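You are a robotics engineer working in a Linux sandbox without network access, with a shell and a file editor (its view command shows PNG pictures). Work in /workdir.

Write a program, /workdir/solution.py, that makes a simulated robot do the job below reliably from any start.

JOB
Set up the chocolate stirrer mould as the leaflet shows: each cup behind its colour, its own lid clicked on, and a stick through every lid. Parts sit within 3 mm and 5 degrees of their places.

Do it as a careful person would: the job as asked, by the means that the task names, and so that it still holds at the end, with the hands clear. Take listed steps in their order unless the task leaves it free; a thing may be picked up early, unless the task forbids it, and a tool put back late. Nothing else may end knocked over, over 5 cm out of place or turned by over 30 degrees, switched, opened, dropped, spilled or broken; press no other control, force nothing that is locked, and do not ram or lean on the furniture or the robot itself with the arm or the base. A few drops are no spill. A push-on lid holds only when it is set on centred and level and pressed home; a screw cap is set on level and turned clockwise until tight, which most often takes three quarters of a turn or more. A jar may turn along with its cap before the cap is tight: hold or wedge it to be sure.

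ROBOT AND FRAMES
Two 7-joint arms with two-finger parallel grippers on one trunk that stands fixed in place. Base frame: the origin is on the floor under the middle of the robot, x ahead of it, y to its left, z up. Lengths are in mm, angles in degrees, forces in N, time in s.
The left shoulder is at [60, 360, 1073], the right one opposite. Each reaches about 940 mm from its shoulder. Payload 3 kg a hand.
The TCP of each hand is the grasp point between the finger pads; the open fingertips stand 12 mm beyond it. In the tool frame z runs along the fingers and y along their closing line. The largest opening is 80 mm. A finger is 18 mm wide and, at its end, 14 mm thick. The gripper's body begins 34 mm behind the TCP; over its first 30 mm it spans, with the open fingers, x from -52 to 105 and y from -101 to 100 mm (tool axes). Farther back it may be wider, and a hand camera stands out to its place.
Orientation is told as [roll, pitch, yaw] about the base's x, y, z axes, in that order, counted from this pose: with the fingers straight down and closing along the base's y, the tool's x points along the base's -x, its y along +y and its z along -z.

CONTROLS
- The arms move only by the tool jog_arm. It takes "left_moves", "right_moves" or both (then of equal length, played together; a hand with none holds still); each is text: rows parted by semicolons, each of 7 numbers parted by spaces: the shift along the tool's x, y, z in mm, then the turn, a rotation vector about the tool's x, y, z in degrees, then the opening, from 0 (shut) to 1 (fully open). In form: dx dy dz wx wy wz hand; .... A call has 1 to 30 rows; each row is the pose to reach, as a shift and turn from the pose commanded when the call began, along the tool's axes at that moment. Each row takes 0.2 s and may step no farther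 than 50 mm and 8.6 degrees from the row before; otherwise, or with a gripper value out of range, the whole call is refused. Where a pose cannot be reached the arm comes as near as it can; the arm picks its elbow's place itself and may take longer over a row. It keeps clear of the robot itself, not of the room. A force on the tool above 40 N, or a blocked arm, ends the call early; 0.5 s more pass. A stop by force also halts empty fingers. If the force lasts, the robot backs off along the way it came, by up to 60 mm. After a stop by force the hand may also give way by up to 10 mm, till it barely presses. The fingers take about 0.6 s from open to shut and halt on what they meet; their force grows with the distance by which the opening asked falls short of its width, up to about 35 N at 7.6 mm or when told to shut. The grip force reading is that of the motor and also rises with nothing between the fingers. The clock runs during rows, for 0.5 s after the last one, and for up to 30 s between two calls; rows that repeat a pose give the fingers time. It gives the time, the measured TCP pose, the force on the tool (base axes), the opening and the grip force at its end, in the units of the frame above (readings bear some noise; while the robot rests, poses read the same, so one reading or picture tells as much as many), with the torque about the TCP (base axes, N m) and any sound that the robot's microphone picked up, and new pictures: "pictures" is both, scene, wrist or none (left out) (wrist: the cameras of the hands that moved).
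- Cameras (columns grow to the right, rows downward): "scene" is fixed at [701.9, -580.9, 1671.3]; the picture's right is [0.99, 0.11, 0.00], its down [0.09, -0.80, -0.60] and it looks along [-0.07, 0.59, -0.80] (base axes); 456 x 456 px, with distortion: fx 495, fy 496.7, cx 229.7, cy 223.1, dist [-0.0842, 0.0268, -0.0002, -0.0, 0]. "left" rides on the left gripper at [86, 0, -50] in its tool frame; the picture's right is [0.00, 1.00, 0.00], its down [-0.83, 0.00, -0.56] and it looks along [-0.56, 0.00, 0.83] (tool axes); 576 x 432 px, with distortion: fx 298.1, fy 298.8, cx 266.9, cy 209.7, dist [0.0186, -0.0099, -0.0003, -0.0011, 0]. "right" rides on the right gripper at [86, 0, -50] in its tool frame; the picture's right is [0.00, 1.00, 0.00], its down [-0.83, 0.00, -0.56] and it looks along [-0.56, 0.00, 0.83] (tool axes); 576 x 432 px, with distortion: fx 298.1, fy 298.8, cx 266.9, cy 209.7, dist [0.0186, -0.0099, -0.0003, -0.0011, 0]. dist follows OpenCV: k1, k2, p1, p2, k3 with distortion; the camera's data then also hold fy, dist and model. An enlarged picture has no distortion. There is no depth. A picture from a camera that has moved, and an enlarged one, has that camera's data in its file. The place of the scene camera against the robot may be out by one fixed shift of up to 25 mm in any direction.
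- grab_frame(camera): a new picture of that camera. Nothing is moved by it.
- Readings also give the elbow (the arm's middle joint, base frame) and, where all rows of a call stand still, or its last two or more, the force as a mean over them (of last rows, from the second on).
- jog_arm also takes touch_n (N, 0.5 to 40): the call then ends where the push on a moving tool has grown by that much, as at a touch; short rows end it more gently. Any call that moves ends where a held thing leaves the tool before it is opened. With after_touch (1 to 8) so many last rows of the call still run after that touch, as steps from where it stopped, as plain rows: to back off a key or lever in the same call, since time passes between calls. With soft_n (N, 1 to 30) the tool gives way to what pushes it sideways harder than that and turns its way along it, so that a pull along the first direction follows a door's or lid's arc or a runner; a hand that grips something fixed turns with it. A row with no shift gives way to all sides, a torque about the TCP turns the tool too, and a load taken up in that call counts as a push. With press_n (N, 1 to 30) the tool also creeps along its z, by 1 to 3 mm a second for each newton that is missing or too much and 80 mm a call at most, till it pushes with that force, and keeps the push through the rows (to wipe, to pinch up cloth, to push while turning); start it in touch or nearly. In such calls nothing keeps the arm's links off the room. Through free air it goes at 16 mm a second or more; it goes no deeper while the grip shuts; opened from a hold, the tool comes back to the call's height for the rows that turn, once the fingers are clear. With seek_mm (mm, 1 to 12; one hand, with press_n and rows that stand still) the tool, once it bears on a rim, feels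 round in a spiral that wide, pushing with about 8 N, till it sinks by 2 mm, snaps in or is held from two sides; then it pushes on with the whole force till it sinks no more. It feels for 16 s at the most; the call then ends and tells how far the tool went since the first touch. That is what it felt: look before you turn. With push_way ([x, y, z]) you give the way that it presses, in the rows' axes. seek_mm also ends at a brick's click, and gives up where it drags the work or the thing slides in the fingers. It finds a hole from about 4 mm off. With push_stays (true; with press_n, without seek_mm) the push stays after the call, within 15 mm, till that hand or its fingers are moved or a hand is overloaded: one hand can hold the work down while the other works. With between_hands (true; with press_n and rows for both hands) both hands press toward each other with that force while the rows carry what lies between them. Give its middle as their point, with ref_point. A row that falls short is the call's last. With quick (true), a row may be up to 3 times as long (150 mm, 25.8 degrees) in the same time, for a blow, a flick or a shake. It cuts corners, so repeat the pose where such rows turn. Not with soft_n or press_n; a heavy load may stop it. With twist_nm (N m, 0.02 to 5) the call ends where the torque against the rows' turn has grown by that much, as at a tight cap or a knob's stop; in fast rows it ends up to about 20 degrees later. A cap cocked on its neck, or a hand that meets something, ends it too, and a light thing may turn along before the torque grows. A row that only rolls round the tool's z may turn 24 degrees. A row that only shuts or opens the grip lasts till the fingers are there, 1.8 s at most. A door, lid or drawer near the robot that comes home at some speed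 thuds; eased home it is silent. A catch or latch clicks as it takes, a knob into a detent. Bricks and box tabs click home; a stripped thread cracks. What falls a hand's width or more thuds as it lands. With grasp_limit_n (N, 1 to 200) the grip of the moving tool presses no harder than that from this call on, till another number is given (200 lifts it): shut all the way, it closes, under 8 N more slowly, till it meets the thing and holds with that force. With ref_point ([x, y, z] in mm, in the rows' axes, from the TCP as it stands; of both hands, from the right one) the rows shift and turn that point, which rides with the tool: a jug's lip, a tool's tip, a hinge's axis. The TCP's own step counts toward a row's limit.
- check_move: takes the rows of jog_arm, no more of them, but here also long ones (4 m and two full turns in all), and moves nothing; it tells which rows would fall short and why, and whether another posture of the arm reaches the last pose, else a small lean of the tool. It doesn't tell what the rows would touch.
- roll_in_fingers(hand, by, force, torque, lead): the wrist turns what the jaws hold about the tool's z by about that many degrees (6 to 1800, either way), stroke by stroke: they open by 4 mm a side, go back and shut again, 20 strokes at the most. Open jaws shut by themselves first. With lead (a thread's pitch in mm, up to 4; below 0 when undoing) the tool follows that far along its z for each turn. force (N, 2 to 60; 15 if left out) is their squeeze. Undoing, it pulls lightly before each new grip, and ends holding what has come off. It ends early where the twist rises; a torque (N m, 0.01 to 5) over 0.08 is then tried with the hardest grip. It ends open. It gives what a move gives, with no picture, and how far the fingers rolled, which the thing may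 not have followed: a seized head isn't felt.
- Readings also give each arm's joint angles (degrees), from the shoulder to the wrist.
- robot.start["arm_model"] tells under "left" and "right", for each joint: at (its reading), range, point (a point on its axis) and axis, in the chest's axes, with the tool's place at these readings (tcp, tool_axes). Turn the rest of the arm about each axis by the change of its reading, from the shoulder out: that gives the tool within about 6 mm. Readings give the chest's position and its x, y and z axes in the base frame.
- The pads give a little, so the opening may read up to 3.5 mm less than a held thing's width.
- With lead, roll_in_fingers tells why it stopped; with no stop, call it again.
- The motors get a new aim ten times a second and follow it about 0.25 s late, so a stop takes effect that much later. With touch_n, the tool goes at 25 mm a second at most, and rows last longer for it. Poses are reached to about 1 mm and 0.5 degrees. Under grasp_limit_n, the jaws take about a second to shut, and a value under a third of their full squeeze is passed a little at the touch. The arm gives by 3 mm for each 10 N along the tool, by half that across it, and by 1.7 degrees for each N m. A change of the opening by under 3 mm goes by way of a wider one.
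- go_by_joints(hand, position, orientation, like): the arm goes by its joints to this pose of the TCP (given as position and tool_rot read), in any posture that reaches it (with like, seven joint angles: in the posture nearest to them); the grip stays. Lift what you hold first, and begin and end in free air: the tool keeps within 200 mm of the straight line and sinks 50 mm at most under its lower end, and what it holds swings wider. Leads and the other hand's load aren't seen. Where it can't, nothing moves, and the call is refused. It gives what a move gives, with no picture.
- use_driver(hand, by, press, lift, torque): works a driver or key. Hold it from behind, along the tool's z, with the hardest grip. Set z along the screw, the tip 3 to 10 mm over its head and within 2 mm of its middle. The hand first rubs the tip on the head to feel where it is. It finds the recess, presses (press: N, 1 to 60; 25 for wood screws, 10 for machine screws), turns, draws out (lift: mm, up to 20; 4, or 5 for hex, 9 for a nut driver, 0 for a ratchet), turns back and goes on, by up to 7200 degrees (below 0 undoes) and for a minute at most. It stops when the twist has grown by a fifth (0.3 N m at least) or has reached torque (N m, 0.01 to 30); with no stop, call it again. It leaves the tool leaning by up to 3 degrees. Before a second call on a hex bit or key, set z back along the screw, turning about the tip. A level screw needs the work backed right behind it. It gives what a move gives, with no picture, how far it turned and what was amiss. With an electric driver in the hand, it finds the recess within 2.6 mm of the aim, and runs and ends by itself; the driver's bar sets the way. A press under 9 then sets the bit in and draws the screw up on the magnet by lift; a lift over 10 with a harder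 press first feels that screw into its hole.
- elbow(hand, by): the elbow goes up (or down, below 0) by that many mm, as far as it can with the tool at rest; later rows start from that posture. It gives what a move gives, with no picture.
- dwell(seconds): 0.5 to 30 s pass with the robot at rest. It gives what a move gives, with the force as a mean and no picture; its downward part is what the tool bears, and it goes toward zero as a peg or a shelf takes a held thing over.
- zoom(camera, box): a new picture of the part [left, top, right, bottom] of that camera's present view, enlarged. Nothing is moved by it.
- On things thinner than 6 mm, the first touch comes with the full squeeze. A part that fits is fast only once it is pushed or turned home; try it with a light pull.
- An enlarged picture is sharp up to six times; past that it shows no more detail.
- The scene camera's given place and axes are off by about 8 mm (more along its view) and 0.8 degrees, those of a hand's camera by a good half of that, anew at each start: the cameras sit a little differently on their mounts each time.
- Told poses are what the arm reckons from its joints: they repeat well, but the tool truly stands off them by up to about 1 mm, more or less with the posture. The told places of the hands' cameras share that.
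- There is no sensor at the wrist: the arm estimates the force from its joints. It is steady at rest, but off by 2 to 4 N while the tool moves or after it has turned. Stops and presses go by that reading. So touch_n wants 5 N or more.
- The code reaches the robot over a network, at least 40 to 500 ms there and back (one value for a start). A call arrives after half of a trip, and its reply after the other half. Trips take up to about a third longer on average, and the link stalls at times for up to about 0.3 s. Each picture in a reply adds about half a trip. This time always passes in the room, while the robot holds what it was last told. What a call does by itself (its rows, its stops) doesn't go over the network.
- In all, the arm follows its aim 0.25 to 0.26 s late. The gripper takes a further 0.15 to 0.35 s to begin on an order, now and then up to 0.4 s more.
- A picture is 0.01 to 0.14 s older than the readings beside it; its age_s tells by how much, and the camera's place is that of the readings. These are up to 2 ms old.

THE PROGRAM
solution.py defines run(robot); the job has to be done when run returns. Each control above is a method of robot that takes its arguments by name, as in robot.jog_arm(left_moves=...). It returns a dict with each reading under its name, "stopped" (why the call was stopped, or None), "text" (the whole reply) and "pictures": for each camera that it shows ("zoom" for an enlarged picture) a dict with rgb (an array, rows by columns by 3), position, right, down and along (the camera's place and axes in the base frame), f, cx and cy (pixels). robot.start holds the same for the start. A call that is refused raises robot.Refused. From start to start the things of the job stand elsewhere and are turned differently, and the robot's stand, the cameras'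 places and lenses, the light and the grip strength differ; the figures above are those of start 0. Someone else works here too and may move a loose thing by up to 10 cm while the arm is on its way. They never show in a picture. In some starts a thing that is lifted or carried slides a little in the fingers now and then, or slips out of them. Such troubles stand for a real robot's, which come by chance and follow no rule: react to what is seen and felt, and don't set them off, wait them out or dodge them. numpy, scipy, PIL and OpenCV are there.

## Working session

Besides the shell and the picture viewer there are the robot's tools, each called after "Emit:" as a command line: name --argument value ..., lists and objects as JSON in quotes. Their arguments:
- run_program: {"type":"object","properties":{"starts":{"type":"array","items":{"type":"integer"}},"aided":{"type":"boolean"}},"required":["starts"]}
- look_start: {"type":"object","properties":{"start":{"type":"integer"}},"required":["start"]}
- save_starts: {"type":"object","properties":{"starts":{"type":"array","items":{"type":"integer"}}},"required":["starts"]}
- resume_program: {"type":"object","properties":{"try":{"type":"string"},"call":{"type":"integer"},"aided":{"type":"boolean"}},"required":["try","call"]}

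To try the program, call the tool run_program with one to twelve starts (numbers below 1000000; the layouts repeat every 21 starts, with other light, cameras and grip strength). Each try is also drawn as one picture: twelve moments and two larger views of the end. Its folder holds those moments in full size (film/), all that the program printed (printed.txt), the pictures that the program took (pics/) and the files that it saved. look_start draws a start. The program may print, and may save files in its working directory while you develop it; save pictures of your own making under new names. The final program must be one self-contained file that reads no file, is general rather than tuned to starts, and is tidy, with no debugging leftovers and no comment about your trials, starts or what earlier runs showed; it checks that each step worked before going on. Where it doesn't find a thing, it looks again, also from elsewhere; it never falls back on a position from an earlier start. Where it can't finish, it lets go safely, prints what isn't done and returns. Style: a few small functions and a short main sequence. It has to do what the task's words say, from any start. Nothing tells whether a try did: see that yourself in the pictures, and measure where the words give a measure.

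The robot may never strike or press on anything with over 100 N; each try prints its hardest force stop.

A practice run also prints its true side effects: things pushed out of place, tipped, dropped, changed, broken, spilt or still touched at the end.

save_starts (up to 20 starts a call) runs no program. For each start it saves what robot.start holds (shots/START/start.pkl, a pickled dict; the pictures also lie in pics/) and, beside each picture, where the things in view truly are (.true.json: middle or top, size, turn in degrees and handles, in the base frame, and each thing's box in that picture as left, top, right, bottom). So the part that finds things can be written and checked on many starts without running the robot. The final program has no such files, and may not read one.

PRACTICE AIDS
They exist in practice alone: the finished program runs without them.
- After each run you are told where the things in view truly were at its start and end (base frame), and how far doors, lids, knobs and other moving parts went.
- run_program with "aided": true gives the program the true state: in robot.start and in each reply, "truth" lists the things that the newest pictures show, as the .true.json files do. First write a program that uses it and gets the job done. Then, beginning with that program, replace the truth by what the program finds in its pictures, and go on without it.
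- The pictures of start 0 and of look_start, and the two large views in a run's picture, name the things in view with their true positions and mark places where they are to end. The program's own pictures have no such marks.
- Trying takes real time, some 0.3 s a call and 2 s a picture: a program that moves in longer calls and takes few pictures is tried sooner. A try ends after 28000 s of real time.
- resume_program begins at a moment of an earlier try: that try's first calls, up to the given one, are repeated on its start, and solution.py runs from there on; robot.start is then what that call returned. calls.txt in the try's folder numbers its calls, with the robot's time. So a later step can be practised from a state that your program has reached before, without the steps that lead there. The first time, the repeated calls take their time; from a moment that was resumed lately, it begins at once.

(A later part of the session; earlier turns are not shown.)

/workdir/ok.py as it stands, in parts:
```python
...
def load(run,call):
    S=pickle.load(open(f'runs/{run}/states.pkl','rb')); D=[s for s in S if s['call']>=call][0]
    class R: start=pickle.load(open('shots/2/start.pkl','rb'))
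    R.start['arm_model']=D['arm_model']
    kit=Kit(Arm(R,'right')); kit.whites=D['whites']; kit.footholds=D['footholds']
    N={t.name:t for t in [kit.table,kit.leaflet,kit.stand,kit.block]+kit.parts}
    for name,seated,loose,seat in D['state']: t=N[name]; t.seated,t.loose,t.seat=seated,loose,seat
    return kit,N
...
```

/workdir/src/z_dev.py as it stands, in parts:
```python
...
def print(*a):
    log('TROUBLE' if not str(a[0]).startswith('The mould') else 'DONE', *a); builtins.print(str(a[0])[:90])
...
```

```bash
cd /workdir && sed -n 450,860p final.py
```

```text
    """The change to the camera's pose that puts the finger pads where the tool is, and how well they match."""
    pads, seen = fingers(opening), tool
    for view in views:
        view.covers.clear()
    if rough:
        _, seen = max((search(views[0], pads, shift(z=z) @ tool, 18)[0] for z in range(-16, 17, 2)),
                      key=lambda match: match[0])
    seen, support = fit(views, pads, seen, (3, 3, 3, 0.1, 0.1, 0.5) if rough else (20, 20, 20, 8, 8, 8))
    return inv(views[0].camera) @ tool @ inv(seen) @ views[0].camera, support


TONES = {"brown": (0.28, 0.13, -0.87), "cream": (0.04, 0.14, 0.05), "orange": (0.53, 0.6, 0.0),
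         "green": (-0.53, 0.2, -0.27)}


def colour_gaps(colours, whites):
    """How unlike each of the kit's colours these samples are, given samples of something white."""
    red, green, blue = np.log((np.median(colours, axis=0) + 1) / (np.median(whites, axis=0) + 1))
    tone = np.array([red - green, green - blue, max(red, green, blue)])
    return {name: length((tone - wanted) * (1, 1, 0.5)) for name, wanted in TONES.items()}


# ---------------------------------------------------------------- the arm

POINTING_DOWN = np.diag([-1.0, 1.0, -1.0, 1.0])
ELBOW_OUT = -35
FULL_OPENING = 80.0
CLEAR_HEIGHT = 1050


def hand_pose(point, heading, tilt, roll=0.0):
    """The tool with its camera toward the heading and its fingers leaning that way by tilt."""
    return shift(*point) @ turn(z=heading) @ turn(x=roll) @ turn(z=180) @ turn(y=tilt) @ POINTING_DOWN


HOME = hand_pose((620, -90, 1190), 25, 34)


def backed_off(tool, height):
    """From here the camera sees, past the fingers, where they were."""
    return shift(*(45 * unit(np.cross(tool[:3, 1], UP)) + height * UP)) @ tool


def heading_of(tool):
    """The tool's heading, counted the way round that the wrist can turn."""
    return (bearing(tool[:3, 1]) + 340) % 360 - 250


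def between(start, end, share):
    spin = heading_of(end) - heading_of(start)
    tilted = start @ turn(*rotvec(inv(spun(start, spin)) @ end) * share)
    return shift(*share * (spot(end) - spot(start))) @ spun(tilted, spin * share)


def separation(first, second):
    return length(spot(first) - spot(second)) + length(rotvec(inv(first) @ second))


class Arm:
    def __init__(self, robot, side):
        self.robot, self.side = robot, side
        self.model = {key: np.array(value) for key, value in robot.start["arm_model"][side].items()}
        self.chest = shift(*robot.start["chest position"])
        self.chest[:3, :3] = np.transpose(robot.start["chest axes"])
        self.shoulder = apply(self.chest, self.model["point"][0])
        self.heard = ""
        self.note(robot.start)
        self.asked_opening = FULL_OPENING
        self.correction, self.calibrated = np.eye(4), False
        self.lens = View(robot.start["pictures"][side], self.correction)
        self.mount = inv(self.pose) @ self.lens.camera

    def note(self, reply):
        self.pose = shift(*reply[self.side + "_position"])
        self.pose[:3, :3] = Rotation.from_euler("xyz", reply[self.side + "_tool_rot"], degrees=True).as_matrix()
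        self.pose = self.pose @ POINTING_DOWN
        self.opening = reply[self.side + "_opening"]
        self.force = np.array(reply[self.side + "_ft_force"])
        self.joints = np.array(reply[self.side + "_joint angles"])
        self.still = False
        self.heard += str(reply.get("heard") or "")
        return reply

    def jog(self, changes, **options):
        rows = [np.r_[spot(change), rotvec(change), self.asked_opening / FULL_OPENING] for change in changes]
        text = "; ".join(" ".join(f"{value:.3f}" for value in row) for row in rows)
        return self.note(self.robot.jog_arm(**{self.side + "_moves": text}, **options))

    def move(self, *poses, pace=30, **options):
        """Go through the poses in straight lines. Tells whether a touch, if asked for, ended the move early."""
        path = []
        for start, end in zip((self.pose,) + poses, poses):
            tenth = inv(start) @ between(start, end, 0.1)
            rows = int(10 * max(length(spot(tenth)) / pace, length(rotvec(tenth)) / 6)) + 1
            path += [between(start, end, (row + 1) / rows) for row in range(rows)]
        while path:
            reply = self.jog([inv(self.pose) @ pose for pose in path[:30]], **options)
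            if reply["stopped"] and "touch_n" not in options:
                raise Trouble(reply["stopped"])
            if reply["stopped"]:
                return True
            misses = np.array([separation(self.pose, pose) for pose in path[:30]])
            if misses.min() > 20:
                raise Trouble("the arm fell short of a pose")
            path = path[np.flatnonzero(misses < misses.min() + 3)[-1] + 1:]
        return False

    def settle(self, pose, carried, tolerance):
        """Go to the pose and trim it till what is carried, given in the tool's frame, is that near its place."""
        for _ in range(6):
            self.move(pose, pace=10)
            self.rest()
            error = inv(pose @ carried) @ self.pose @ carried
            if length(spot(error)) < tolerance and length(rotvec(error)) < 2 * tolerance:
                break

    def lower(self, pose, force=10):
        """Feel the way down to the pose. Gives how far above it the tool was stopped."""
        height = np.inf
        while self.move(pose, pace=3, touch_n=force) and self.pose[2, 3] < height - 1.5:
            height = self.pose[2, 3]
            self.move(shift(z=2) @ self.pose)
        return self.pose[2, 3] - pose[2, 3]

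    def grip(self, opening, **options):
        self.asked_opening = min(opening, FULL_OPENING)
        return self.jog([np.eye(4)] * 3, **options)

    def rest(self):
        """Wait till the arm has come to rest."""
        if not self.still:
            self.note(self.robot.dwell(seconds=0.5))
        self.still = True

    def wrist(self, pose):
        """About where the forearm ends when the tool is at this pose."""
        behind, axis = apply(pose, (0, 0, -207)), pose[:3, 2]
        inward = self.shoulder - behind
        return behind + 88 * unit(inward - (inward @ axis) * axis)

    def twist(self, pose):
        return heading_of(pose) - bearing(spot(pose) - self.shoulder)

    def strain(self, pose):
        """How awkward the pose is for the arm; endless when it is out of reach."""
        stretch, twist = length(self.wrist(pose) - self.shoulder), self.twist(pose)
        return np.inf if stretch > 714 or twist > 50 else (twist / 30) ** 2 + max(stretch - 680, 0) ** 2 / 100

    def links(self, joints):
        """The tool's pose at these joint angles, and how far the elbow leans to the left."""
        chain, points = self.chest, []
        for point, axis, angle in zip(self.model["point"], self.model["axis"], joints - self.model["at"]):
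            points.append(apply(chain, point))
            chain = chain @ shift(*point) @ turn(*axis * angle) @ shift(*-point)
        tool = shift(*self.model["tcp"])
        tool[:3, :3] = self.model["tool_axes"].T
        outward, elbow = unit(points[4] - points[0]), points[3] - points[0]
        left = unit(np.cross(UP, outward))
        return chain @ tool, np.degrees(np.arctan2(elbow @ left, elbow @ np.cross(outward, left)))

    def posture(self, pose):
        """Joint angles for the pose with the elbow leaning out, which keeps the wrist off its stops."""
        def misses(joints, wanted):
            tool, elbow = self.links(joints)
            return np.r_[spot(tool) - spot(pose), 5 * rotvec(inv(tool) @ pose), elbow - wanted]

        guess = (bearing(spot(pose) - self.shoulder) - 50, 48, 60, 100, -55, 38, min(-145 - self.twist(pose), 100))
        low, high = (self.model["range"] + (8, -8)).T
        low[1] = 0
        for elbow in (ELBOW_OUT, ELBOW_OUT - 22):
            solution = least_squares(misses, guess, bounds=(low, high), max_nfev=20, ftol=0.01, args=(elbow,))
            if length(solution.fun) < 2:
                return solution.x
        return None

    def swing_to(self, pose):
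        """Go to the pose by the joints, ending with the elbow out."""
        joints = self.posture(pose)
        if joints is None:
            raise Trouble("a pose is out of the arm's reach")
        angles = Rotation.from_matrix((pose @ POINTING_DOWN)[:3, :3]).as_euler("xyz", degrees=True)
        return self.note(self.robot.go_by_joints(hand=self.side, position=spot(pose).tolist(),
                                                 orientation=angles.tolist(), like=joints.tolist()))

    def ease_elbow(self):
        """Bring the elbow back if it has wandered."""
        raised = shift(z=60) @ self.pose
        if abs(self.links(self.joints)[1] - ELBOW_OUT) > 9 and self.posture(raised) is not None:
            self.move(raised)
            self.swing_to(raised)

    def raised(self):
        """The tool lifted well over the kit, and drawn in so as to stay within reach."""
        rise = max(CLEAR_HEIGHT - self.pose[2, 3], 0)
        return shift(*rise * (UP + 0.3 * unit(self.shoulder - spot(self.pose)))) @ self.pose

    def unknot(self):
        """A wrist folded backward or an elbow stretched straight would soon be at its stop: go home by the joints."""
        if self.joints[5] < 0 or self.joints[3] < 30:
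            self.move(self.raised())
            self.swing_to(HOME)

    def picture(self, points=None):
        """A view of all that the camera sees, or enlarged on these points."""
        low, high = np.zeros(2), self.lens.size
        if points is not None:
            self.lens.camera = self.pose @ self.mount @ self.correction
            pixels = np.clip(self.lens.project(np.array(points)), 0, self.lens.size)
            size = self.lens.size * np.clip((np.ptp(pixels, axis=0) / self.lens.size).max(), 1 / 6, 1)
            low = np.clip((pixels.min(axis=0) + pixels.max(axis=0) - size) / 2, 0, self.lens.size - size)
            high = low + size
        reply = self.robot.zoom(camera=self.side, box=[int(round(edge)) for edge in (*low, *high)])
        return View(reply["pictures"]["zoom"], self.correction, [(fingers(self.opening), self.pose)])

    def look(self, points=None):
        self.rest()
        return self.picture(points)

    def calibrate(self):
        """Find how the camera truly sits on the hand from where it sees the finger pads."""
        self.correction = np.eye(4)
        self.correction, _ = camera_error([self.look()], self.pose, self.opening, rough=True)
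        views = [self.picture(around(apply(self.pose, (0, side * (self.opening / 2 + 5), 2)), 11)) for side in (-1, 1)]
        change, support = camera_error(views, self.pose, self.opening)
        self.correction = self.correction @ change
        self.calibrated = support > 0.8


def around(points, margin):
    """The corners of a cube round each point."""
    corners = np.array(list(itertools.product((-margin, margin), repeat=3)))
    return (np.reshape(points, (-1, 1, 3)) + corners).reshape(-1, 3)


# ---------------------------------------------------------------- the kit and where it is

VIEWPOINTS = (HOME, hand_pose((520, 0, 1170), 45, 34), hand_pose((690, -230, 1150), 15, 34),
              hand_pose((520, -180, 1170), 25, 34))


@dataclass(eq=False)
class Thing:
    name: str
    shape: Shape
    colour: str = None
    base: "Thing" = None        # what it is to sit on
    seat: np.ndarray = None     # its place on that
    seated: bool = False
    loose: np.ndarray = None    # its pose till it is seated; None while it is lost
    askew: bool = False         # whether it has fallen onto or against something

    @property
    def place(self):
        return None if self.seat is None or self.base.pose is None else self.base.pose @ self.seat

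    @property
    def pose(self):
        return self.place if self.seated else self.loose

    @pose.setter
    def pose(self, pose):
        """What has been put together moves as one."""
        if self.seated:
            self.base.pose = None if pose is None else pose @ inv(self.seat)
        else:
            self.loose = pose

    def is_home(self, pose):
        """A stick is seen by its head, which moves twice as far as its middle when it leans."""
        return length(spot(pose) - spot(self.place)) < (5.5 if self.shape is STICK else 3) and lean(pose) < 5


class Kit:
    """What is known of the things on the table and of the one in the hand."""

    def __init__(self, arm):
        self.arm, self.held, self.in_hand = arm, None, None
        self.regrip = False     # whether the held part has to be set down for a better hold
        self.table, self.leaflet = Thing("table", TABLE), Thing("leaflet", LEAFLET)
        self.stand, self.block = Thing("stand", STAND), Thing("stick block", BLOCK)
        self.plate = Thing("plate", PLATE, None, self.stand, shift(z=40))
        self.cups = [Thing(colour + " cup", CUP, colour, self.plate) for colour in TONES]
        self.lids = [Thing(cup.colour + " lid", LID, cup.colour, cup, shift(z=33.2)) for cup in self.cups]
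        self.sticks = [Thing("stick for the " + lid.name, STICK, None, lid, shift(z=-29)) for lid in self.lids]
        self.whites, self.footholds = None, []

    @property
    def parts(self):
        return [self.plate] + self.cups + self.lids + self.sticks

    @property
    def known(self):
        things = [self.table, self.leaflet, self.stand, self.block] + self.parts
        return [thing for thing in things if thing.pose is not None]

    def others(self, *things):
        """The (shape, pose) of all else whose place is known, the table first."""
        return [(thing.shape, thing.pose) for thing in self.known if thing not in things]

    def room(self, thing, pose):
        """How far the thing would be, at this pose, from the nearest other one."""
        return min([shape.distance(apply(inv(other) @ pose, thing.shape.skin()), 50).min()
                    for shape, other in self.others(thing, self.table)], default=50)

    def gaps(self, tool, opening, obstacles, load=np.zeros((0, 3))):
        """The room between each obstacle and the hand at this pose, with a load given as points on the tool."""
        bodies = ((apply(tool, np.vstack([fingers(opening).skin(), load])), 0), (apply(tool, PALM.skin()), 1),
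                  (self.arm.wrist(tool)[None], 65))
        return np.array([min(shape.distance(apply(inv(pose), points), margin + 12).min() - margin
                             for points, margin in bodies) for shape, pose in obstacles])

    def travel(self, goal):
        """Go to the goal, or as near above it as there is room, over all that is in the way."""
        load = apply(self.in_hand, self.held.shape.skin()) if self.held else np.zeros((0, 3))
        opening, obstacles = round(max(self.arm.opening, self.arm.asked_opening)), self.others(self.held)

        def clear(pose, room):
            return pose[2, 3] > 1140 or (self.gaps(pose, opening, obstacles, load) > room).all()

        self.arm.unknot()
        while not clear(goal, 3):
            goal = shift(z=5) @ goal
        way = [self.arm.pose, goal]
        while not all(clear(between(*way, share), 9) for share in np.linspace(0, 1, 30)):
            floor = min(pose[2, 3] for pose in way) + 10
            way = [shift(z=max(floor - pose[2, 3], 0)) @ pose for pose in way]
        self.arm.move(way[0], way[0], way[1], way[1], goal)

    def look(self, shape=None, pose=None, margin=7):
        """A view enlarged on the shape at this pose, or else the whole view."""
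        view = self.arm.look(around(apply(pose, shape.skin()[::3]), margin) if shape else None)
        if self.held:
            self.held.pose = self.arm.pose @ self.in_hand
        return view

    def has_colour(self, view, thing, pose):
        if thing.colour is None:
            return True
        points = circle(9) + thing.shape.top / 2 if has_fallen(pose) else circle(17.5) + thing.shape.top
        colours = view.colours(apply(pose, points))
        gaps = colour_gaps(colours, self.whites) if len(colours) else {None: 0}
        return min(gaps, key=gaps.get) == thing.colour

    def match(self, thing, guess, level=True):
        """The thing's pose near the guess and level with it, or None if a close look does not show it there."""
        view = self.look(thing.shape, guess)
        turns = (0,) if looks_round(thing.shape, guess) else np.arange(-2, 3) * (2.5 if thing.shape.round else 1)
        _, pose = search(view, thing.shape, guess, 9, turns)[0]
        known, thing.pose = thing.pose, guess
        view, thing.pose = view.past(self.others(thing, self.table)), known
        freedom = (3, 3, 0.5, 1, 1, 3 * (len(turns) > 1)) if thing.shape.round else (3, 3, 3, 0, 0, 2)
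        pose, support = max((fit([view], thing.shape, start, freedom) for start in (guess, pose)), key=lambda f: f[1])
        needed = 0.5 if thing.shape is STICK and (known is not None or not has_fallen(guess)) else 0.7
        if support < needed:
            return None
        return levelled(view, thing.shape, pose, guess) if level else pose

    def match_askew(self, thing, guess):
        """The (pose, support) of the thing near the guess, whichever way it leans, from two looks side by side."""
        here, aside = self.arm.pose, unit(np.cross(UP, guess[:3, 2 if thing.shape is STICK else 0]))
        self.travel(shift(*45 * aside * np.sign(aside @ (self.arm.shoulder - spot(here)))) @ here)
        second = self.look(thing.shape, guess, 12)
        self.travel(here)
        pose, support = fit_askew([self.look(thing.shape, guess, 12), second], thing.shape, guess)
        return (pose, support) if support > 0.68 else (None, 0)

    def locate(self, thing, level=True):
        """Take a close look at where the thing is now. If it is not taken as level, its height corrects all others."""
        pose = None if thing.askew else self.match(thing, thing.pose, level)
        if pose is None and thing in self.parts and not thing.seated:
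            (pose, _), thing.askew = self.match_askew(thing, thing.pose), True
        if pose is None:
            raise Trouble(f"the {thing.name} is not where it was expected")
        rise = shift(z=0 if thing.askew else pose[2, 3] - thing.pose[2, 3])
        for other in self.known:
            other.loose = None if other.seated else rise @ other.loose
        thing.pose = pose

    def may_be(self, view, thing, pose, overlap):
        """Whether the place is in sight, has the thing's colour and is not taken by another one."""
        top = apply(pose, thing.shape.top)
        twins = [apply(other, shape.top) for shape, other in self.others(thing, self.held) if shape is thing.shape]
        return (view.shows(top[None]).all() and self.has_colour(view, thing, pose)
                and all(length(twin - top) > 12 for twin in twins) and self.room(thing, pose) > -overlap)

    def scan(self, view, shape, height, angle):
        """The best (score, pose) matches of the shape at this lean, anywhere at this height over the table."""
        below = shift(*view.eye[:2], self.table.pose[2, 3] + height)
        rest = below @ shape.resting(turn(x=angle)) if angle else below
        turns = np.arange(0, 360 if angle else 180, max(shape.step, 2))
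        cell = 2.4 if angle and shape is PLATE else 1.2
        return search(view, shape, rest, 380, (0,) if looks_round(shape, rest) else turns, 40, cell)

    def guesses(self, view, thing):
        """Where the thing may be: in its place, in the stick block or anywhere on the table, upright or fallen."""
        if thing.place is not None and thing.base.seated | (thing is self.plate):
            yield from [thing.place] * self.has_colour(view, thing, thing.place)
        if thing.shape is STICK and self.block.pose is not None:
            yield from (hole for hole in self.block.pose @ BLOCK_HOLES if self.may_be(view, thing, hole, np.inf))
        for angle in RESTS.get(thing.shape, (0,)):
            matches = self.scan(view, thing.shape, thing.seat[2, 3] if thing.seated else 0, angle)
            likely = (guess for _, guess in matches if self.may_be(view, thing, guess, 5.5 if angle else 2.5))
            for guess in itertools.islice(likely, 8):
                if 0 < angle < 180:
                    _, guess = search(view, thing.shape, guess, 15, np.arange(0, 360, thing.shape.step))[0]
                yield guess if thing.shape.round or guess[:2, 1] @ guess[:2, 3] > 0 else spun(guess, 180)

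    def find(self, view, thing):
        poses = (self.match(thing, guess) for guess in self.guesses(view, thing))
        return next((pose for pose in poses if pose is not None and self.may_be(view, thing, pose, np.inf)), None)
```

```bash
cd /workdir && sed -n 860,1273p final.py
```

```text
    def find_askew(self, view, thing):
        """Look for a part that lies on top of something or leans against it."""
        matches = [match for height, angle in itertools.product((0, 25, 50), ODD_LEANS.get(thing.shape, ()))
                   for match in self.scan(self.look(), thing.shape, height, angle)]
        loose = [part for part in self.parts if part.loose is not None and not part.seated]
        rays, results = [unit(view.eye - part.shape.middle(part.pose)) for part in loose], []
        for _, guess in sorted(matches, key=lambda match: -match[0]):
            middle = thing.shape.middle(guess)
            ray = unit(view.eye - middle)
            guess = turned(guess, np.degrees(np.cross(UP, ray)) * thing.shape.round, middle)
            untried = all(length(ray - other) > 0.03 for other in rays)
            if len(results) < 6 and untried and self.may_be(view, thing, guess, 20):
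                rays.append(ray)
                results.append(self.match_askew(thing, guess))
        results = [(pose, support) for pose, support in results if support and self.may_be(view, thing, pose, 7)]
        return max(results, key=lambda result: result[1], default=(None, 0))[0]

    def find_table(self, view):
        """The table's height, roughly from the size of the lids and then from that of the plate, and its white."""
        under = shift(*view.eye[:2])
        rough = max(range(700, 1000, 6),
                    key=lambda z: sum(score for score, _ in search(view, LID, under @ shift(z=z), 330, count=3)))
        _, pose = search(view, PLATE, under @ shift(z=rough), 330, range(0, 180, 2))[0]
        guesses = [moved_to(pose, view.eye + (spot(pose) - view.eye) * share) for share in np.arange(0.92, 1.08, 0.005)]
        _, pose = max((search(view, PLATE, guess, 15, (-1, 0, 1))[0] for guess in guesses), key=lambda m: m[0])
        self.whites = view.colours(apply(pose, circle(140)))
        self.table.pose = self.match(self.plate, pose, level=False)

    def find_leaflet(self, view):
        guesses = [self.stand.pose @ shift(x, y) @ LEAFLET_SLOPE for x in (-70, 0, 70) for y in (60, 130)]
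        guesses += [] if self.leaflet.pose is None else [self.leaflet.pose]
        _, pose = max((search(view, LEAFLET, guess, 40, range(-20, 21), cell=2)[0] for guess in guesses),
                      key=lambda m: m[0])
        score, pose = search(view, LEAFLET, pose, 10, np.linspace(-1, 1, 9))[0]
        if score > 0.3:
            self.leaflet.pose = pose

    def survey(self):
        """Find all that is not in the hand, from one viewpoint after another."""
        wanted = [self.plate, self.block] + [part for part in self.parts[1:] if not part.seated]
        wanted = [thing for thing in wanted + [self.stand] * (not self.plate.seated) if thing is not self.held]
        self.travel(self.arm.raised())
        for askew, viewpoint in itertools.product((False, True), VIEWPOINTS):
            self.travel(viewpoint)
            if not self.arm.calibrated:
                self.arm.calibrate()
            view = self.look()
            if self.table.pose is None and self.arm.calibrated:
                self.find_table(view)
            if self.table.pose is None:
                continue
            for thing in wanted:
                thing.pose = None if thing.pose is None or thing.askew else self.match(thing, thing.pose)
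            for thing in wanted:
                if thing.pose is None:
                    thing.askew = askew and not thing.seated
                    thing.pose = self.find_askew(view, thing) if thing.askew else self.find(view, thing)
            if self.stand.pose is not None:
                self.find_leaflet(view)
            wanted = [thing for thing in wanted if thing.pose is None]
            if not wanted and self.leaflet.pose is not None:
                self.footholds = self.footholds or [part.pose[:2, 3] for part in self.parts if part.shape is not STICK]
                return
        raise Trouble("could not find the " + ", ".join(thing.name for thing in wanted or [self.leaflet]))

    def free_spots(self, part):
        """The (cost, pose) of roomy spots for the part on the table, between places where things have stood."""
        poses = [moved_to(self.stand.pose, np.r_[(first + second) / 2, self.table.pose[2, 3]])
                 for first, second in itertools.combinations_with_replacement(self.footholds, 2)]
        costs = [length(pose[:2, 3] - self.footholds[0]) / 20 + (50 - self.room(part, pose)) ** 2 / 50
                 for pose in poses]
        return sorted(zip(costs, poses), key=lambda option: option[0])[:10]

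    def read_labels(self):
        """Give each cup the seat behind the label of its colour, and order the parts from right to left."""
        self.travel(self.stand.pose @ hand_pose((-22, -160, 130), 82, 45))
        self.locate(self.stand)
        view = self.look(STAND, self.stand.pose)
        whites = view.colours(apply(self.stand.pose, [(x, -42, 0) for x in range(-110, 111, 5)]))
        label = np.array([(x, -29, z) for x in range(-18, 19, 2) for z in range(10, 20, 2)])
        gaps = [colour_gaps(view.colours(apply(self.stand.pose @ shift(x), label)), whites) for x in SEATS]
        order = min(itertools.permutations(range(4)),
                    key=lambda order: sum(gap[self.cups[i].colour] for gap, i in zip(gaps, order)))
        self.cups, self.lids, self.sticks = ([parts[i] for i in order] for parts in (self.cups, self.lids, self.sticks))
        for cup, x in zip(self.cups, SEATS):
            cup.seat = shift(x, 0, -20)


# ---------------------------------------------------------------- handling the parts

class Handling(NamedTuple):
    pinch: tuple    # the point of the part where the fingertips' lowest edge goes
    width: float    # what the fingers close on
    depth: float    # how far it sinks into its place from the first contact
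    spins: tuple    # turns about its axis that make no difference
    rolls: tuple    # sideways leans of the hand with which it can be fetched out of a corner
    leans: tuple    # at which it may be set down on the table, the best first
    drop: float     # how far over the table it may be let go


class Grip(NamedTuple):
    """A way to take a fallen part."""
    height: float       # the point of its axis that the fingers close on
    width: float
    bite: float         # how far past that the fingertips go
    headings: tuple     # of the hand, from where the part's foot points
    tilts: tuple

    def tool(self, pose, heading, tilt):
        """The fingers go round the part or, when the bite is less than none, pinch a rim of it endways."""
        tool = hand_pose(apply(pose, self.height * UP), bearing(-pose[:3, 2]) + heading, tilt)
        if self.bite < 0:
            return tool @ shift(z=self.bite - 12)
        return shift(z=12.4 * np.cos(np.radians(45 - abs(tilt))) - self.bite) @ tool @ PAD_MIDDLE


class Option(NamedTuple):
    """A pose in which the hand could hold a part."""
    cost: float
    tool: np.ndarray = None
    width: float = 0.0
    regrip: bool = False

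    @property
    def opening(self):
        return round(self.width + SPARE_OPENING)


ANY_SPIN = tuple(range(0, 360, 3))
HANDLING = {PLATE: Handling((0, -6.3, 1.5), 18, 18, (0, 180), (0,), (0,), 8),
            CUP: Handling((0, -3, 32), 40.4, 30, ANY_SPIN, (0, 8, -8), (0, 12, 24, 81, 100, 115, 127, 180), 1),
            LID: Handling((0, -2, 7.7), 38.5, 6, ANY_SPIN, (0, 8, -8), (0, 35, 70, 180), 35),
            STICK: Handling((0, -4, 76), 14, 43, ANY_SPIN, (0,), (87, 70, 55), 20)}
GRIPS = {CUP: (Grip(16, 33.8, 7, (0, 180), (-20, -10, 0, 15, 30, 45)),
               Grip(34, 9, -18.2, (90, 270), (0, 15, -15, 30, 45))),
         LID: (Grip(9.6, 38.6, 2.5, (0, 180), (-25,)), Grip(9.6, 38.6, 2.5, (0, 180), (0, 20, 40))),
         STICK: (Grip(83, 14, 5.5, (0, 180), (-24, -18, 0, 15, 30, 45)), Grip(42, 6, 3.7, (0, 180), (0, 20, 40)))}
TILTS = sorted(range(8, 45, 3), key=lambda tilt: abs(tilt - 20))
FINGERTIP, PAD_MIDDLE = shift(8.5, 0, -12), shift(z=-3.2)
SPARE_OPENING = 10
GRIP_FORCE = 12
REGRIP_COST = 20
SLIDES = [shift(z=z) @ turn(y=angle) for z in (0, 4) for angle in (0, 3, -3, 7, -7, 12, -12)]


def grasp(part, tilt, roll):
    """The tool's pose in the frame of the part it holds."""
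    return hand_pose(HANDLING[part.shape].pinch - abs(roll) / 10 * UP, 90, tilt, roll) @ FINGERTIP


def easiest(kit, options, obstacles, sequel=lambda option: 0):
    """The option that costs least once the arm's strain, the want of room and what follows are counted in."""
    best = Option(np.inf)
    options = [option._replace(cost=option.cost + kit.arm.strain(option.tool)) for option in options]
    for option in sorted(options, key=lambda option: option.cost):
        if option.cost >= best.cost:
            break
        gaps = kit.gaps(option.tool, option.opening, obstacles)
        cost = option.cost + (np.maximum(8 - gaps[1:], 0) ** 2).sum()
        if gaps.min() > 0.5 and cost < best.cost and kit.arm.posture(option.tool) is not None:
            best = min(best, option._replace(cost=cost + sequel(option)), key=lambda option: option.cost)
    return best


def spins(part, pose, hold, cost=0.0, regrip=False):
    """The options to have the part at this pose with this hold."""
    handling = HANDLING[part.shape]
    return [Option(cost, pose @ turn(z=spin) @ hold, handling.width, regrip) for spin in handling.spins]


def upright_holds(kit, part):
    """The options to take the part, with what each will cost where it goes."""
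    there = {tilt: easiest(kit, spins(part, part.place, grasp(part, tilt, 0)), kit.others(part, part.base)).cost
             for tilt in TILTS}
    detour = min(there.values()) + REGRIP_COST
    for roll, tilt in itertools.product(HANDLING[part.shape].rolls, TILTS):
        regrip = roll != 0 or there[tilt] > detour
        cost = (detour if regrip else there[tilt]) + ((tilt - 20) / 8) ** 2
        yield from spins(part, part.pose, grasp(part, tilt, roll), cost, regrip)


def fallen_holds(part, pose):
    """The options to take the part when it lies at this pose; the more the fingers point to its foot, the better."""
    if part.shape is PLATE:
        yield from spins(part, pose, grasp(part, 20, 0) @ turn(z=180), regrip=True)
    for rank, grip in enumerate(GRIPS.get(part.shape, ())):
        headings = range(0, 360, 10) if lean(pose) > 170 else grip.headings
        for heading, tilt in itertools.product(headings, grip.tilts):
            tool = grip.tool(pose, heading, tilt)
            hold = inv(pose) @ tool
            usable = part.shape is STICK and rank == 0 and lean(hold) > 108 and hold[2, 0] > 0.15
            if grip.bite > 0 or abs(lean(pose) - 85) < 10:
                yield Option(50 * rank - 100 * usable - lean(hold) / 2, tool, grip.width, not usable)


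def hindrance(kit, part, pose):
    """How much worse than at best a part that is laid on its side at this pose can be taken again."""
    options = list(fallen_holds(part, pose)) if part.shape is not LID and 45 < lean(pose) < 135 else []
    if not options:
        return 0
    return min(easiest(kit, options, kit.others(part)).cost - min(option.cost for option in options), 60)


def feel_load(kit):
    """Note if the fingers have shut on nothing."""
    kit.arm.rest()
    if kit.held and kit.arm.opening < 3:
        kit.held.pose, kit.held = None, None


def check_grip(kit):
    """See how the part sits between the fingers now."""
    part, arm = kit.held, kit.arm
    view = kit.look(part.shape, arm.pose @ kit.in_hand).past(kit.others(part, kit.table))
    pose, support = fit([view], part.shape, part.pose, (1, 1, 0.3, 0.3, 0.3, 1), windows=(1, 0.6, 0.4))
    needed = support + (0.02 if part.shape is STICK else 0.15)
    for slide in itertools.takewhile(lambda _: needed < 0.98, SLIDES):
        guess = arm.pose @ slide @ kit.in_hand
        trial = fit([view], part.shape, guess, (3, 1, 3, 3, 5, 3), arm.pose, (2.5, 1.5, 0.8, 0.4))
        if trial[1] > needed:
            (pose, support), needed = trial, trial[1] + 0.02
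    if support < 0.6 or arm.opening < 3:
        kit.regrip = True
        raise Trouble(f"the {part.name} has slipped in the fingers")
    part.pose, kit.in_hand = pose, inv(arm.pose) @ pose


def pick(kit, part):
    arm, fallen, askew = kit.arm, has_fallen(part.pose), part.askew
    option = easiest(kit, fallen_holds(part, part.pose) if fallen else upright_holds(kit, part), kit.others(part))
    if option.tool is None:
        raise Trouble(f"there is no room to take hold of the {part.name}")
    hold = inv(part.pose) @ option.tool
    top = apply(part.pose, part.shape.skin())[:, 2].max() - fingers(0).foot(option.tool)[2]
    arm.ease_elbow()
    arm.asked_opening = option.opening
    kit.travel(backed_off(part.pose @ hold, top + 45))
    kit.locate(part)
    if part.askew and not askew:
        return pick(kit, part)
    kit.travel(shift(z=top + 9) @ part.pose @ hold)
    kit.locate(part, level=part is not kit.plate)
    if arm.lower(part.pose @ hold) > 3:
        raise Trouble(f"the fingers met something on the way to the {part.name}")
    arm.settle(part.pose @ hold, np.eye(4), 0.7)
    arm.grip(0, grasp_limit_n=GRIP_FORCE)
    if abs(arm.opening + 1 - option.width) > 3.5:
        arm.grip(option.opening)
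        raise Trouble(f"the fingers missed the {part.name}")
    kit.held, kit.in_hand = part, inv(arm.pose) @ part.pose
    kit.regrip, part.askew = option.regrip, False
    arm.move(shift(z=30 if part.shape is STICK else 10) @ arm.pose, pace=10)
    if not fallen:
        check_grip(kit)


def put(kit):
    """Carry the held part to its place, lower it in and let go."""
    part, arm = kit.held, kit.arm
    depth, press = HANDLING[part.shape].depth, 2 if part.shape is LID else 0
    option = easiest(kit, spins(part, part.place, inv(kit.in_hand)), kit.others(part, part.base))
    if option.tool is None:
        kit.regrip = True
        raise Trouble(f"there is no room to put the {part.name} on the {part.base.name}")
    spin = inv(part.place) @ option.tool @ kit.in_hand

    def tool(height):
        return shift(z=height) @ part.place @ spin @ inv(kit.in_hand)

    kit.travel(backed_off(tool(depth), 50 if part.shape is PLATE else 20))
    kit.locate(part.base)
    check_grip(kit)
    kit.travel(tool(depth + 9))
    for _ in range(4):
        check_grip(kit)
        arm.settle(tool(depth + 2), kit.in_hand, 0.6)
        if arm.lower(tool(-press)) - press < 3.5:
            let_go(kit, part.place)
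            return kit.locate(part)
        arm.move(tool(depth + 5), pace=10)
    raise Trouble(f"the {part.name} does not go onto the {part.base.name}")


def let_go(kit, pose):
    """Leave the held part, which is at this pose."""
    part, arm = kit.held, kit.arm
    arm.grip(max(arm.opening, HANDLING[part.shape].width - 1) + 8)
    kit.held, part.pose = None, pose
    arm.move(shift(z=25) @ arm.pose, pace=10)
    kit.travel(backed_off(arm.pose, 15))


def set_down(kit):
    """Leave the held part on a free spot, at the best lean that the hand has room for."""
    part, arm, hold = kit.held, kit.arm, inv(kit.in_hand)
    spots, handling = kit.free_spots(part), HANDLING[part.shape]
    for angle in handling.leans:
        rest = part.shape.resting(turn(*angle * unit(np.cross(UP, hold[:3, 2]))))
        drop = max(1 - kit.gaps(rest @ hold, handling.width, [(TABLE, np.eye(4))])[0], 0)
        options = [Option(cost, place @ turn(z=spin) @ shift(z=drop) @ rest @ hold, handling.width)
                   for cost, place in spots for spin in handling.spins[::5] if drop < handling.drop]
        tool = easiest(kit, options, kit.others(part),
                       lambda option: 4 * hindrance(kit, part, option.tool @ kit.in_hand)).tool
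        if tool is not None:
            kit.travel(shift(z=12) @ tool)
            arm.lower(shift(z=1) @ tool)
            let_go(kit, arm.pose @ kit.in_hand)
            part.pose = None
            return
    raise Trouble(f"there is no room to set the {part.name} down")


def press_home(kit, lid):
    """Press on the middle of the lid with the shut fingers, harder each time, till it has clicked."""
    arm = kit.arm
    options = [option for tilt in TILTS
               for option in spins(lid, lid.place, hand_pose(LID.top, 90, tilt) @ FINGERTIP, ((tilt - 20) / 8) ** 2)]
    tool = easiest(kit, options, kit.others(lid, lid.base)).tool
    if tool is None:
        raise Trouble(f"there is no room to press the {lid.name}")
    arm.grip(0)
    kit.travel(shift(z=10) @ tool)
    for force in (12, 22, 32):
        arm.settle(shift(z=4) @ tool, np.eye(4), 0.7)
        arm.move(shift(z=-0.4 * force) @ tool, pace=1.5, touch_n=force)
        if has_clicked(arm.heard):
            break
    arm.move(shift(z=25) @ tool, pace=10)
    kit.travel(backed_off(arm.pose, 15))
    kit.locate(lid)
    if not has_clicked(arm.heard):
        raise Trouble(f"the {lid.name} has not clicked")


def install(kit, part):
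    """Bring the part to its place from wherever it is."""
    for _ in range(5):
        if kit.held is None and not part.is_home(part.pose):
            pick(kit, part)
        if kit.held and kit.regrip:
            set_down(kit)
            kit.survey()
        elif kit.held:
            kit.arm.heard = ""
            put(kit)
    if kit.held is None and part.shape is LID and part.is_home(part.pose):
        press_home(kit, part)
    if kit.held or not part.is_home(part.pose):
        raise Trouble(f"the {part.name} does not sit in its place")
    part.seated, part.askew, kit.arm.heard = True, False, ""


def has_clicked(heard):
    return heard.rfind("snap") > heard.rfind("pop")


# ---------------------------------------------------------------- the job

ATTEMPTS = 6


def persevere(kit, step, *arguments):
    """Take the step; where it fails, look over the whole table and take it again."""
    for attempt in range(ATTEMPTS):
        try:
            if attempt or not kit.footholds:
                feel_load(kit)
                kit.survey()
            return step(kit, *arguments)
        except (Trouble, kit.arm.robot.Refused) as trouble:
            print(f"Setback: {trouble}")
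    raise Trouble("a step failed again and again")


def get_ready(left, right):
    """Park the left hand and turn the right one round."""
    left.move(moved_to(left.pose, spot(left.pose) * (1, 1, 0) + (-40, 20, 1230)), moved_to(left.pose, (400, 450, 1230)))
    right.move(hand_pose((560, -280, 1200), -120, 0))
    right.swing_to(HOME)


def inspect(kit):
    """The parts that a last look at the mould does not show in their places."""
    kit.travel(kit.stand.pose @ hand_pose((-25, -120, 230), 78, 34))
    kit.locate(kit.plate)
    poses = [(part, kit.match(part, part.place)) for part in kit.lids + kit.sticks]
    return [part for part, pose in poses if pose is None or not part.is_home(pose)]


def withdraw(kit):
    """Lay down whatever is still held and take the hand away."""
    feel_load(kit)
    if kit.held:
        set_down(kit)
    kit.travel(HOME)


def run(robot):
    kit = Kit(Arm(robot, "right"))
    try:
        get_ready(Arm(robot, "left"), kit.arm)
        persevere(kit, Kit.read_labels)
        for part in kit.parts:
            persevere(kit, install, part)
        amiss = persevere(kit, inspect)
    except (Trouble, robot.Refused) as trouble:
        print(f"Giving up: {trouble}")
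        amiss = [part for part in kit.parts if not part.seated] or [kit.plate]
    print("Not in place: " + ", ".join(part.name for part in amiss) if amiss else "The mould is set up.")
    try:
        withdraw(kit)
    except (Trouble, robot.Refused) as trouble:
        print(f"The hand could not be taken clear: {trouble}")
```

```bash
cd /workdir && cat src/z_dev.py; cat sm.py; cat mk.sh; ls runs | tail -20
```

```text
# ================= development wrapper (not in the final file)
import pickle, builtins, time, traceback
np.set_printoptions(precision=1, suppress=True, linewidth=250)
_log = open('log.txt', 'w'); _views = []; _truth = {}
def log(*a): builtins.print(*a, file=_log, flush=True)
class Spy:
    def __init__(s, robot): s.r = robot; s.start = robot.start; s.Refused = robot.Refused; s.n = 0; s.see(robot.start, False)
    def see(s, o, say=True):
        seen = {}
        for t in [t for t in o.get('truth', []) if 'tilt' in t]:
            n = t['name'].replace(' mould', '').replace('wooden stirrer ', '')
            seen.setdefault(n, []).append((*t['centre'], t['yaw'] if ('plate' in n or 'stand' in n or 'block' in n or 'leaf' in n) else 0, t['tilt']))
        for n, v in seen.items():
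            new = [x for x in v if x not in _truth.get(n, [])]
            if new and say: log('      TRUTH', n, new)
            _truth[n] = (_truth.get(n, []) + new) if n == 'stick' else v
    def __getattr__(s, name):
        def call(**kw):
            s.n += 1
            o = getattr(s.r, name)(**kw)
            if name not in ('zoom', 'dwell', 'check_move') and 'right_position' in o:
                extra = {k: str(v)[:90] for k, v in o.items() if not k.startswith(('left', 'right', 'chest', 'stopped ')) and k not in ('text', 'pictures', 'truth', 'time_s') and 'so far' not in k and v is not None}
                log('   #%d' % s.n, name[:3], 't', o['time_s'], o['right_position'], o['right_tool_rot'], 'F', o['right_ft_force'], 'op', o['right_opening'], 'q', np.round(o['right_joint angles']).astype(int).tolist(), {k: v for k, v in kw.items() if k.endswith(('_n', '_mm'))} or '', extra or '')
            s.see(o)
            return o
        return call
_init = View.__init__
def _spy_init(self, picture, correction, covers=()):
    _init(self, picture, correction, covers)
    self.id = len(_views)
    _views.append(dict(pic={**picture, 'rgb': cv2.imencode('.png', picture['rgb'])[1]}, correction=correction, tool=covers[0][1] if covers else None, opening=2 * covers[0][0].plain[1].y - 14 if covers else None, fits=[]))
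View.__init__ = _spy_init
_fit = fit
def _name(shape):
    return next((k for k, v in globals().items() if v is shape), 'PADS')
def fit(views, shape, pose, freedom, *a, **k):
    p, su = _fit(views, shape, pose, freedom, *a, **k)
    for v in views: _views[v.id]['fits'].append((_name(shape), pose, p, su)); _views[v.id]['covers'] = [(_name(s), q) for s, q in v.covers[1:]]
    return p, su
def _trace(owner, name):
    f = owner[name] if isinstance(owner, dict) else getattr(owner, name)
    def g(*a, **k):
        log('>', name, *[x.name for x in a if isinstance(x, Thing)], 'cpu %.0f' % time.process_time())
        r = f(*a, **k)
        if name == 'survey': log('table %.1f' % a[0].table.pose[2, 3]); log('  ', [(t.name, None if t.pose is None else np.round(spot(t.pose)).astype(int).tolist()) for t in [a[0].stand, a[0].leaflet] + a[0].parts if not t.seated])
        return r
    owner.__setitem__(name, g) if isinstance(owner, dict) else setattr(owner, name, g)
for _n in ('pick', 'put', 'let_go', 'set_down', 'drag_out', 'press_home', 'inspect', 'withdraw'):
    if _n in globals(): _trace(globals(), _n)
_trace(Kit, 'survey')
def _seen(owner, name):
    f = owner[name] if isinstance(owner, dict) else getattr(owner, name)
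    def g(*a, **k):
        try: return f(*a, **k)
        finally:
            F = _views[-1]['fits']
            if F:
                n, _, p, su = max(F, key=lambda x: x[3]); _views[-1]['fits'] = [(n, F[0][1], p, su)]
                log('   ', name, 'v%d' % (len(_views) - 1), n, spot(p), 'd', spot(p) - spot(F[0][1]), 'lean %.1f su %.2f/%.2f n%d' % (lean(p), su, F[0][3], len(F)))
    owner.__setitem__(name, g) if isinstance(owner, dict) else setattr(owner, name, g)
_seen(Kit, 'match'); _seen(Kit, 'match_askew'); _seen(globals(), 'check_grip')
def print(*a):
    log('TROUBLE' if not str(a[0]).startswith('The mould') else 'DONE', *a); builtins.print(str(a[0])[:90])
_home = Thing.is_home
def _is_home(s, pose):
    e = inv(s.place) @ pose
    if length(spot(e)) < 15: log('HOME', s.name, spot(e), 'lean %.1f' % lean(e))
    return _home(s, pose)
Thing.is_home = _is_home
_gaps = colour_gaps
def colour_gaps(c, w):
    g = _gaps(c, w); s = sorted(g, key=g.get); return g
_easiest = easiest
def easiest(kit, options, obstacles, *a):
    import sys
    o = _easiest(kit, options, obstacles, *a); t = o.tool; who = sys._getframe(1).f_code.co_name
    if who in ('pick', 'set_down', 'rake_out'):
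        log('PLAN', who, *(['none'] if t is None else ['cost %.0f heading %.0f tilt %.0f roll %.0f' % (o.cost, heading_of(t), np.degrees(np.arcsin(t[2, 0])), np.degrees(np.arcsin(t[2, 1]))), 'w', o.width, 'regrip', int(o.regrip), 'gaps', np.sort(kit.gaps(t, o.opening, obstacles))[:3]]))
    return o
_run = run
def run(robot):
    try: _run(Spy(robot))
    except Exception: log(traceback.format_exc()); builtins.print(traceback.format_exc()[-150:])
    finally: pickle.dump(_views, open('views.pkl', 'wb')); log('cpu', time.process_time())
_states = []; _survey = Kit.survey
def _keep(kit):
    _states.append(dict(call=kit.arm.robot.n, state=[(t.name, t.seated, t.loose, t.seat) for t in [kit.table, kit.leaflet, kit.stand, kit.block] + kit.parts], whites=kit.whites, correction=kit.arm.correction, arm_model=kit.arm.robot.start['arm_model'], footholds=kit.footholds))
    pickle.dump(_states, open('states.pkl', 'wb')); return _survey(kit)
Kit.survey = _keep
import sys,glob,re
for d in sorted(sum((glob.glob('runs/'+a) for a in sys.argv[1:]),[])):
    L=open(d+'/log.txt').read().split('\n'); print('==',d,len(L),end=' ')
    print('snaps',sum("'snap'" in l for l in L),'stops',sum("'stopped'" in l for l in L),'done',sum(l.startswith('DONE') for l in L),*[l[:12] for l in L if l.startswith(('table','cpu'))])
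    su={}
    for l in L:
        m=re.match(r'\s+(match|check_grip) v\d+ (\w+) .* su ([\d.]+)',l)
        if m: su.setdefault(m[1][0]+m[2],[]).append(float(m[3]))
    print('   min su',*['%s %.2f'%(k,min(v)) for k,v in su.items()])
    cur=''
    for i,l in enumerate(L):
        if l.startswith('>'): cur=l[2:].split(' cpu')[0]
        if l.startswith(('TROUBLE','LOST','NOTE','> set_down','> press')) or re.match(r'\w*(Error|Trouble|Refused)',l): print('  ',i,cur,':',l[:150])
        elif 'heard' in l and "'snap'" not in l: print('  ',i,cur,':',l[l.index('heard'):][:100])
cd /workdir; cat src/a_geom.py src/b_vis.py src/c_arm.py src/d_kit.py src/e_job.py > final.py; cat final.py src/z_dev.py > solution.py; python3 -m py_compile solution.py; wc -l final.py
039_start17
039_start2
039_start3
040_start17
041_start17
042_start13
043_start2
044_start17
045_start17
046_start13
047_start17
048_start13
049_start10
049_start11
049_start12
049_start19
049_start5
049_start6
049_start7
049_start8
```

```bash
cd /workdir && cat res3.py; python3 - <<'E'
import pickle
for r in ('049_start19','049_start8'):
    s=pickle.load(open(f'runs/{r}/states.pkl','rb')); print(r,[x['call'] for x in s])
E
```

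```text
# python3 res3.py run:index ... ; one harness for several resumes, which only handles the next part
import sys,pickle,base64,os
out=[]
for a in sys.argv[1:]:
    r,i=a.split(':'); S=pickle.load(open(f'runs/{r}/states.pkl','rb'))[int(i)]; S['skip']=[]
    S['t']=float([l for l in open(f'runs/{r}/calls.txt') if l.split()[0]==str(S['call'])][0].split()[1]); out.append(S); print(r,S['call'],S['t'])
os.system('sh mk.sh')
s=open('src/x_res.py').read().replace("D = pickle.loads(base64.b64decode(STATE))","D = min(pickle.loads(base64.b64decode(STATE)), key=lambda d: abs(d['t'] - robot.start['time_s']))").replace("    withdraw(kit)\nATT","        break\n    withdraw(kit)\ndef print(*a): log('TROUBLE', *a)\nATT")
open('solution.py','a').write(s+'STATE = %r\n'%base64.b64encode(pickle.dumps(out)))
049_start19 [4, 47, 149, 251]
049_start8 [4, 47]
```

```bash
cd /workdir && python3 res3.py 049_start19:1 049_start8:1
```

```text
1273 final.py
049_start19 47 88.2
049_start8 47 78.0
```

Emit:
resume_program --try "049_start19" --call 47 --aided true

```text
start 19: the program ran to its end; ended at 816 s after 394 calls; force stops 0; side effects: none; picture: runs/050_start19/film.png
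truly, at the start (base frame, mm): mould stand middle [736.0, -89.0, 878.0], turned -48.0 degrees; four-hole plate middle [699.0, -182.0, 855.0], turned -43.0 degrees; brown mould cup middle [586.0, -176.0, 869.0], turned -47.0 degrees; wooden stirrer stick middle [614.0, 67.0, 901.0], turned -45.0 degrees; cream mould cup middle [501.0, -29.0, 869.0], turned -11.0 degrees; wooden stirrer stick middle [647.0, 33.0, 901.0], turned -45.0 degrees; orange mould cup middle [633.0, -239.0, 869.0], turned -24.0 degrees; wooden stirrer stick middle [582.0, 36.0, 901.0], turned -45.0 degrees; green mould cup middle [539.0, -114.0, 869.0], turned -30.0 degrees; wooden stirrer stick middle [616.0, 2.0, 901.0], turned -45.0 degrees; brown mould lid middle [820.0, -306.0, 857.0], turned -43.0 degrees; cream mould lid middle [849.0, -225.0, 857.0], turned -72.0 degrees; orange mould lid middle [719.0, -300.0, 857.0], turned -51.0 degrees; green mould lid middle [790.0, -365.0, 857.0], turned -48.0 degrees; stick block middle [615.0, 35.0, 864.0], turned -45.0 degrees; leaflet middle [872.0, 1.0, 983.0], turned -44.0 degrees
truly, at the end (base frame, mm): mould stand middle [736.0, -89.0, 878.0], turned -48.0 degrees; four-hole plate middle [704.0, -121.0, 874.0], turned -48.0 degrees; brown mould cup middle [586.0, -176.0, 869.0], turned -47.0 degrees; wooden stirrer stick middle [614.0, 67.0, 901.0], turned -45.0 degrees; cream mould cup middle [501.0, -29.0, 869.0], turned -11.0 degrees; wooden stirrer stick middle [647.0, 33.0, 901.0], turned -45.0 degrees; orange mould cup middle [633.0, -239.0, 869.0], turned -24.0 degrees; wooden stirrer stick middle [582.0, 36.0, 901.0], turned -45.0 degrees; green mould cup middle [539.0, -114.0, 869.0], turned -30.0 degrees; wooden stirrer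 stick middle [616.0, 2.0, 901.0], turned -45.0 degrees; brown mould lid middle [820.0, -306.0, 857.0], turned -43.0 degrees; cream mould lid middle [849.0, -225.0, 857.0], turned -72.0 degrees; orange mould lid middle [719.0, -300.0, 857.0], turned -51.0 degrees; green mould lid middle [790.0, -365.0, 857.0], turned -48.0 degrees; stick block middle [615.0, 35.0, 864.0], turned -45.0 degrees; leaflet middle [872.0, 1.0, 983.0], turned -44.0 degrees
```

Emit:
resume_program --try "049_start8" --call 47 --aided true

```text
start 8: the program ran to its end; ended at 533 s after 257 calls; force stops 0; side effects: none; picture: runs/051_start8/film.png
truly, at the start (base frame, mm): mould stand middle [763.0, 17.0, 878.0], turned -48.0 degrees; four-hole plate middle [688.0, -19.0, 855.0], turned -45.0 degrees; brown mould cup middle [609.0, -41.0, 869.0], turned 140.0 degrees; wooden stirrer stick middle [586.0, 196.0, 901.0], turned -42.0 degrees; cream mould cup middle [521.0, 112.0, 869.0], turned -42.0 degrees; wooden stirrer stick middle [622.0, 164.0, 901.0], turned -42.0 degrees; orange mould cup middle [662.0, -117.0, 869.0], turned -55.0 degrees; wooden stirrer stick middle [557.0, 163.0, 901.0], turned -42.0 degrees; green mould cup middle [556.0, 4.0, 869.0], turned -172.0 degrees; wooden stirrer stick middle [593.0, 131.0, 901.0], turned -42.0 degrees; brown mould lid middle [847.0, -178.0, 857.0], turned -37.0 degrees; cream mould lid middle [912.0, -121.0, 857.0], turned -48.0 degrees; orange mould lid middle [722.0, -169.0, 857.0], turned 102.0 degrees; green mould lid middle [777.0, -228.0, 857.0], turned -109.0 degrees; stick block middle [589.0, 163.0, 864.0], turned -42.0 degrees; leaflet middle [841.0, 158.0, 983.0], turned -43.0 degrees
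truly, at the end (base frame, mm): mould stand middle [763.0, 17.0, 878.0], turned -48.0 degrees; four-hole plate middle [713.0, -29.0, 876.0], turned -48.0 degrees; brown mould cup middle [609.0, -41.0, 869.0], turned 140.0 degrees; wooden stirrer stick middle [586.0, 196.0, 901.0], turned -42.0 degrees; cream mould cup middle [521.0, 112.0, 869.0], turned -42.0 degrees; wooden stirrer stick middle [622.0, 164.0, 901.0], turned -42.0 degrees; orange mould cup middle [662.0, -117.0, 869.0], turned -55.0 degrees; wooden stirrer stick middle [557.0, 163.0, 901.0], turned -42.0 degrees; green mould cup middle [556.0, 4.0, 869.0], turned -172.0 degrees; wooden stirrer stick middle [593.0, 131.0, 901.0], turned -42.0 degrees; brown mould lid middle [847.0, -178.0, 857.0], turned -37.0 degrees; cream mould lid middle [912.0, -121.0, 857.0], turned -48.0 degrees; orange mould lid middle [722.0, -169.0, 857.0], turned 102.0 degrees; green mould lid middle [777.0, -228.0, 857.0], turned -109.0 degrees
~~~~~^~~~~~
ValueError: matmul: Input operand 1 does not have enough dimensions (has 0, gufunc core with signature (n?,k),(k,m?)->(n?,m?) requires 1)
```

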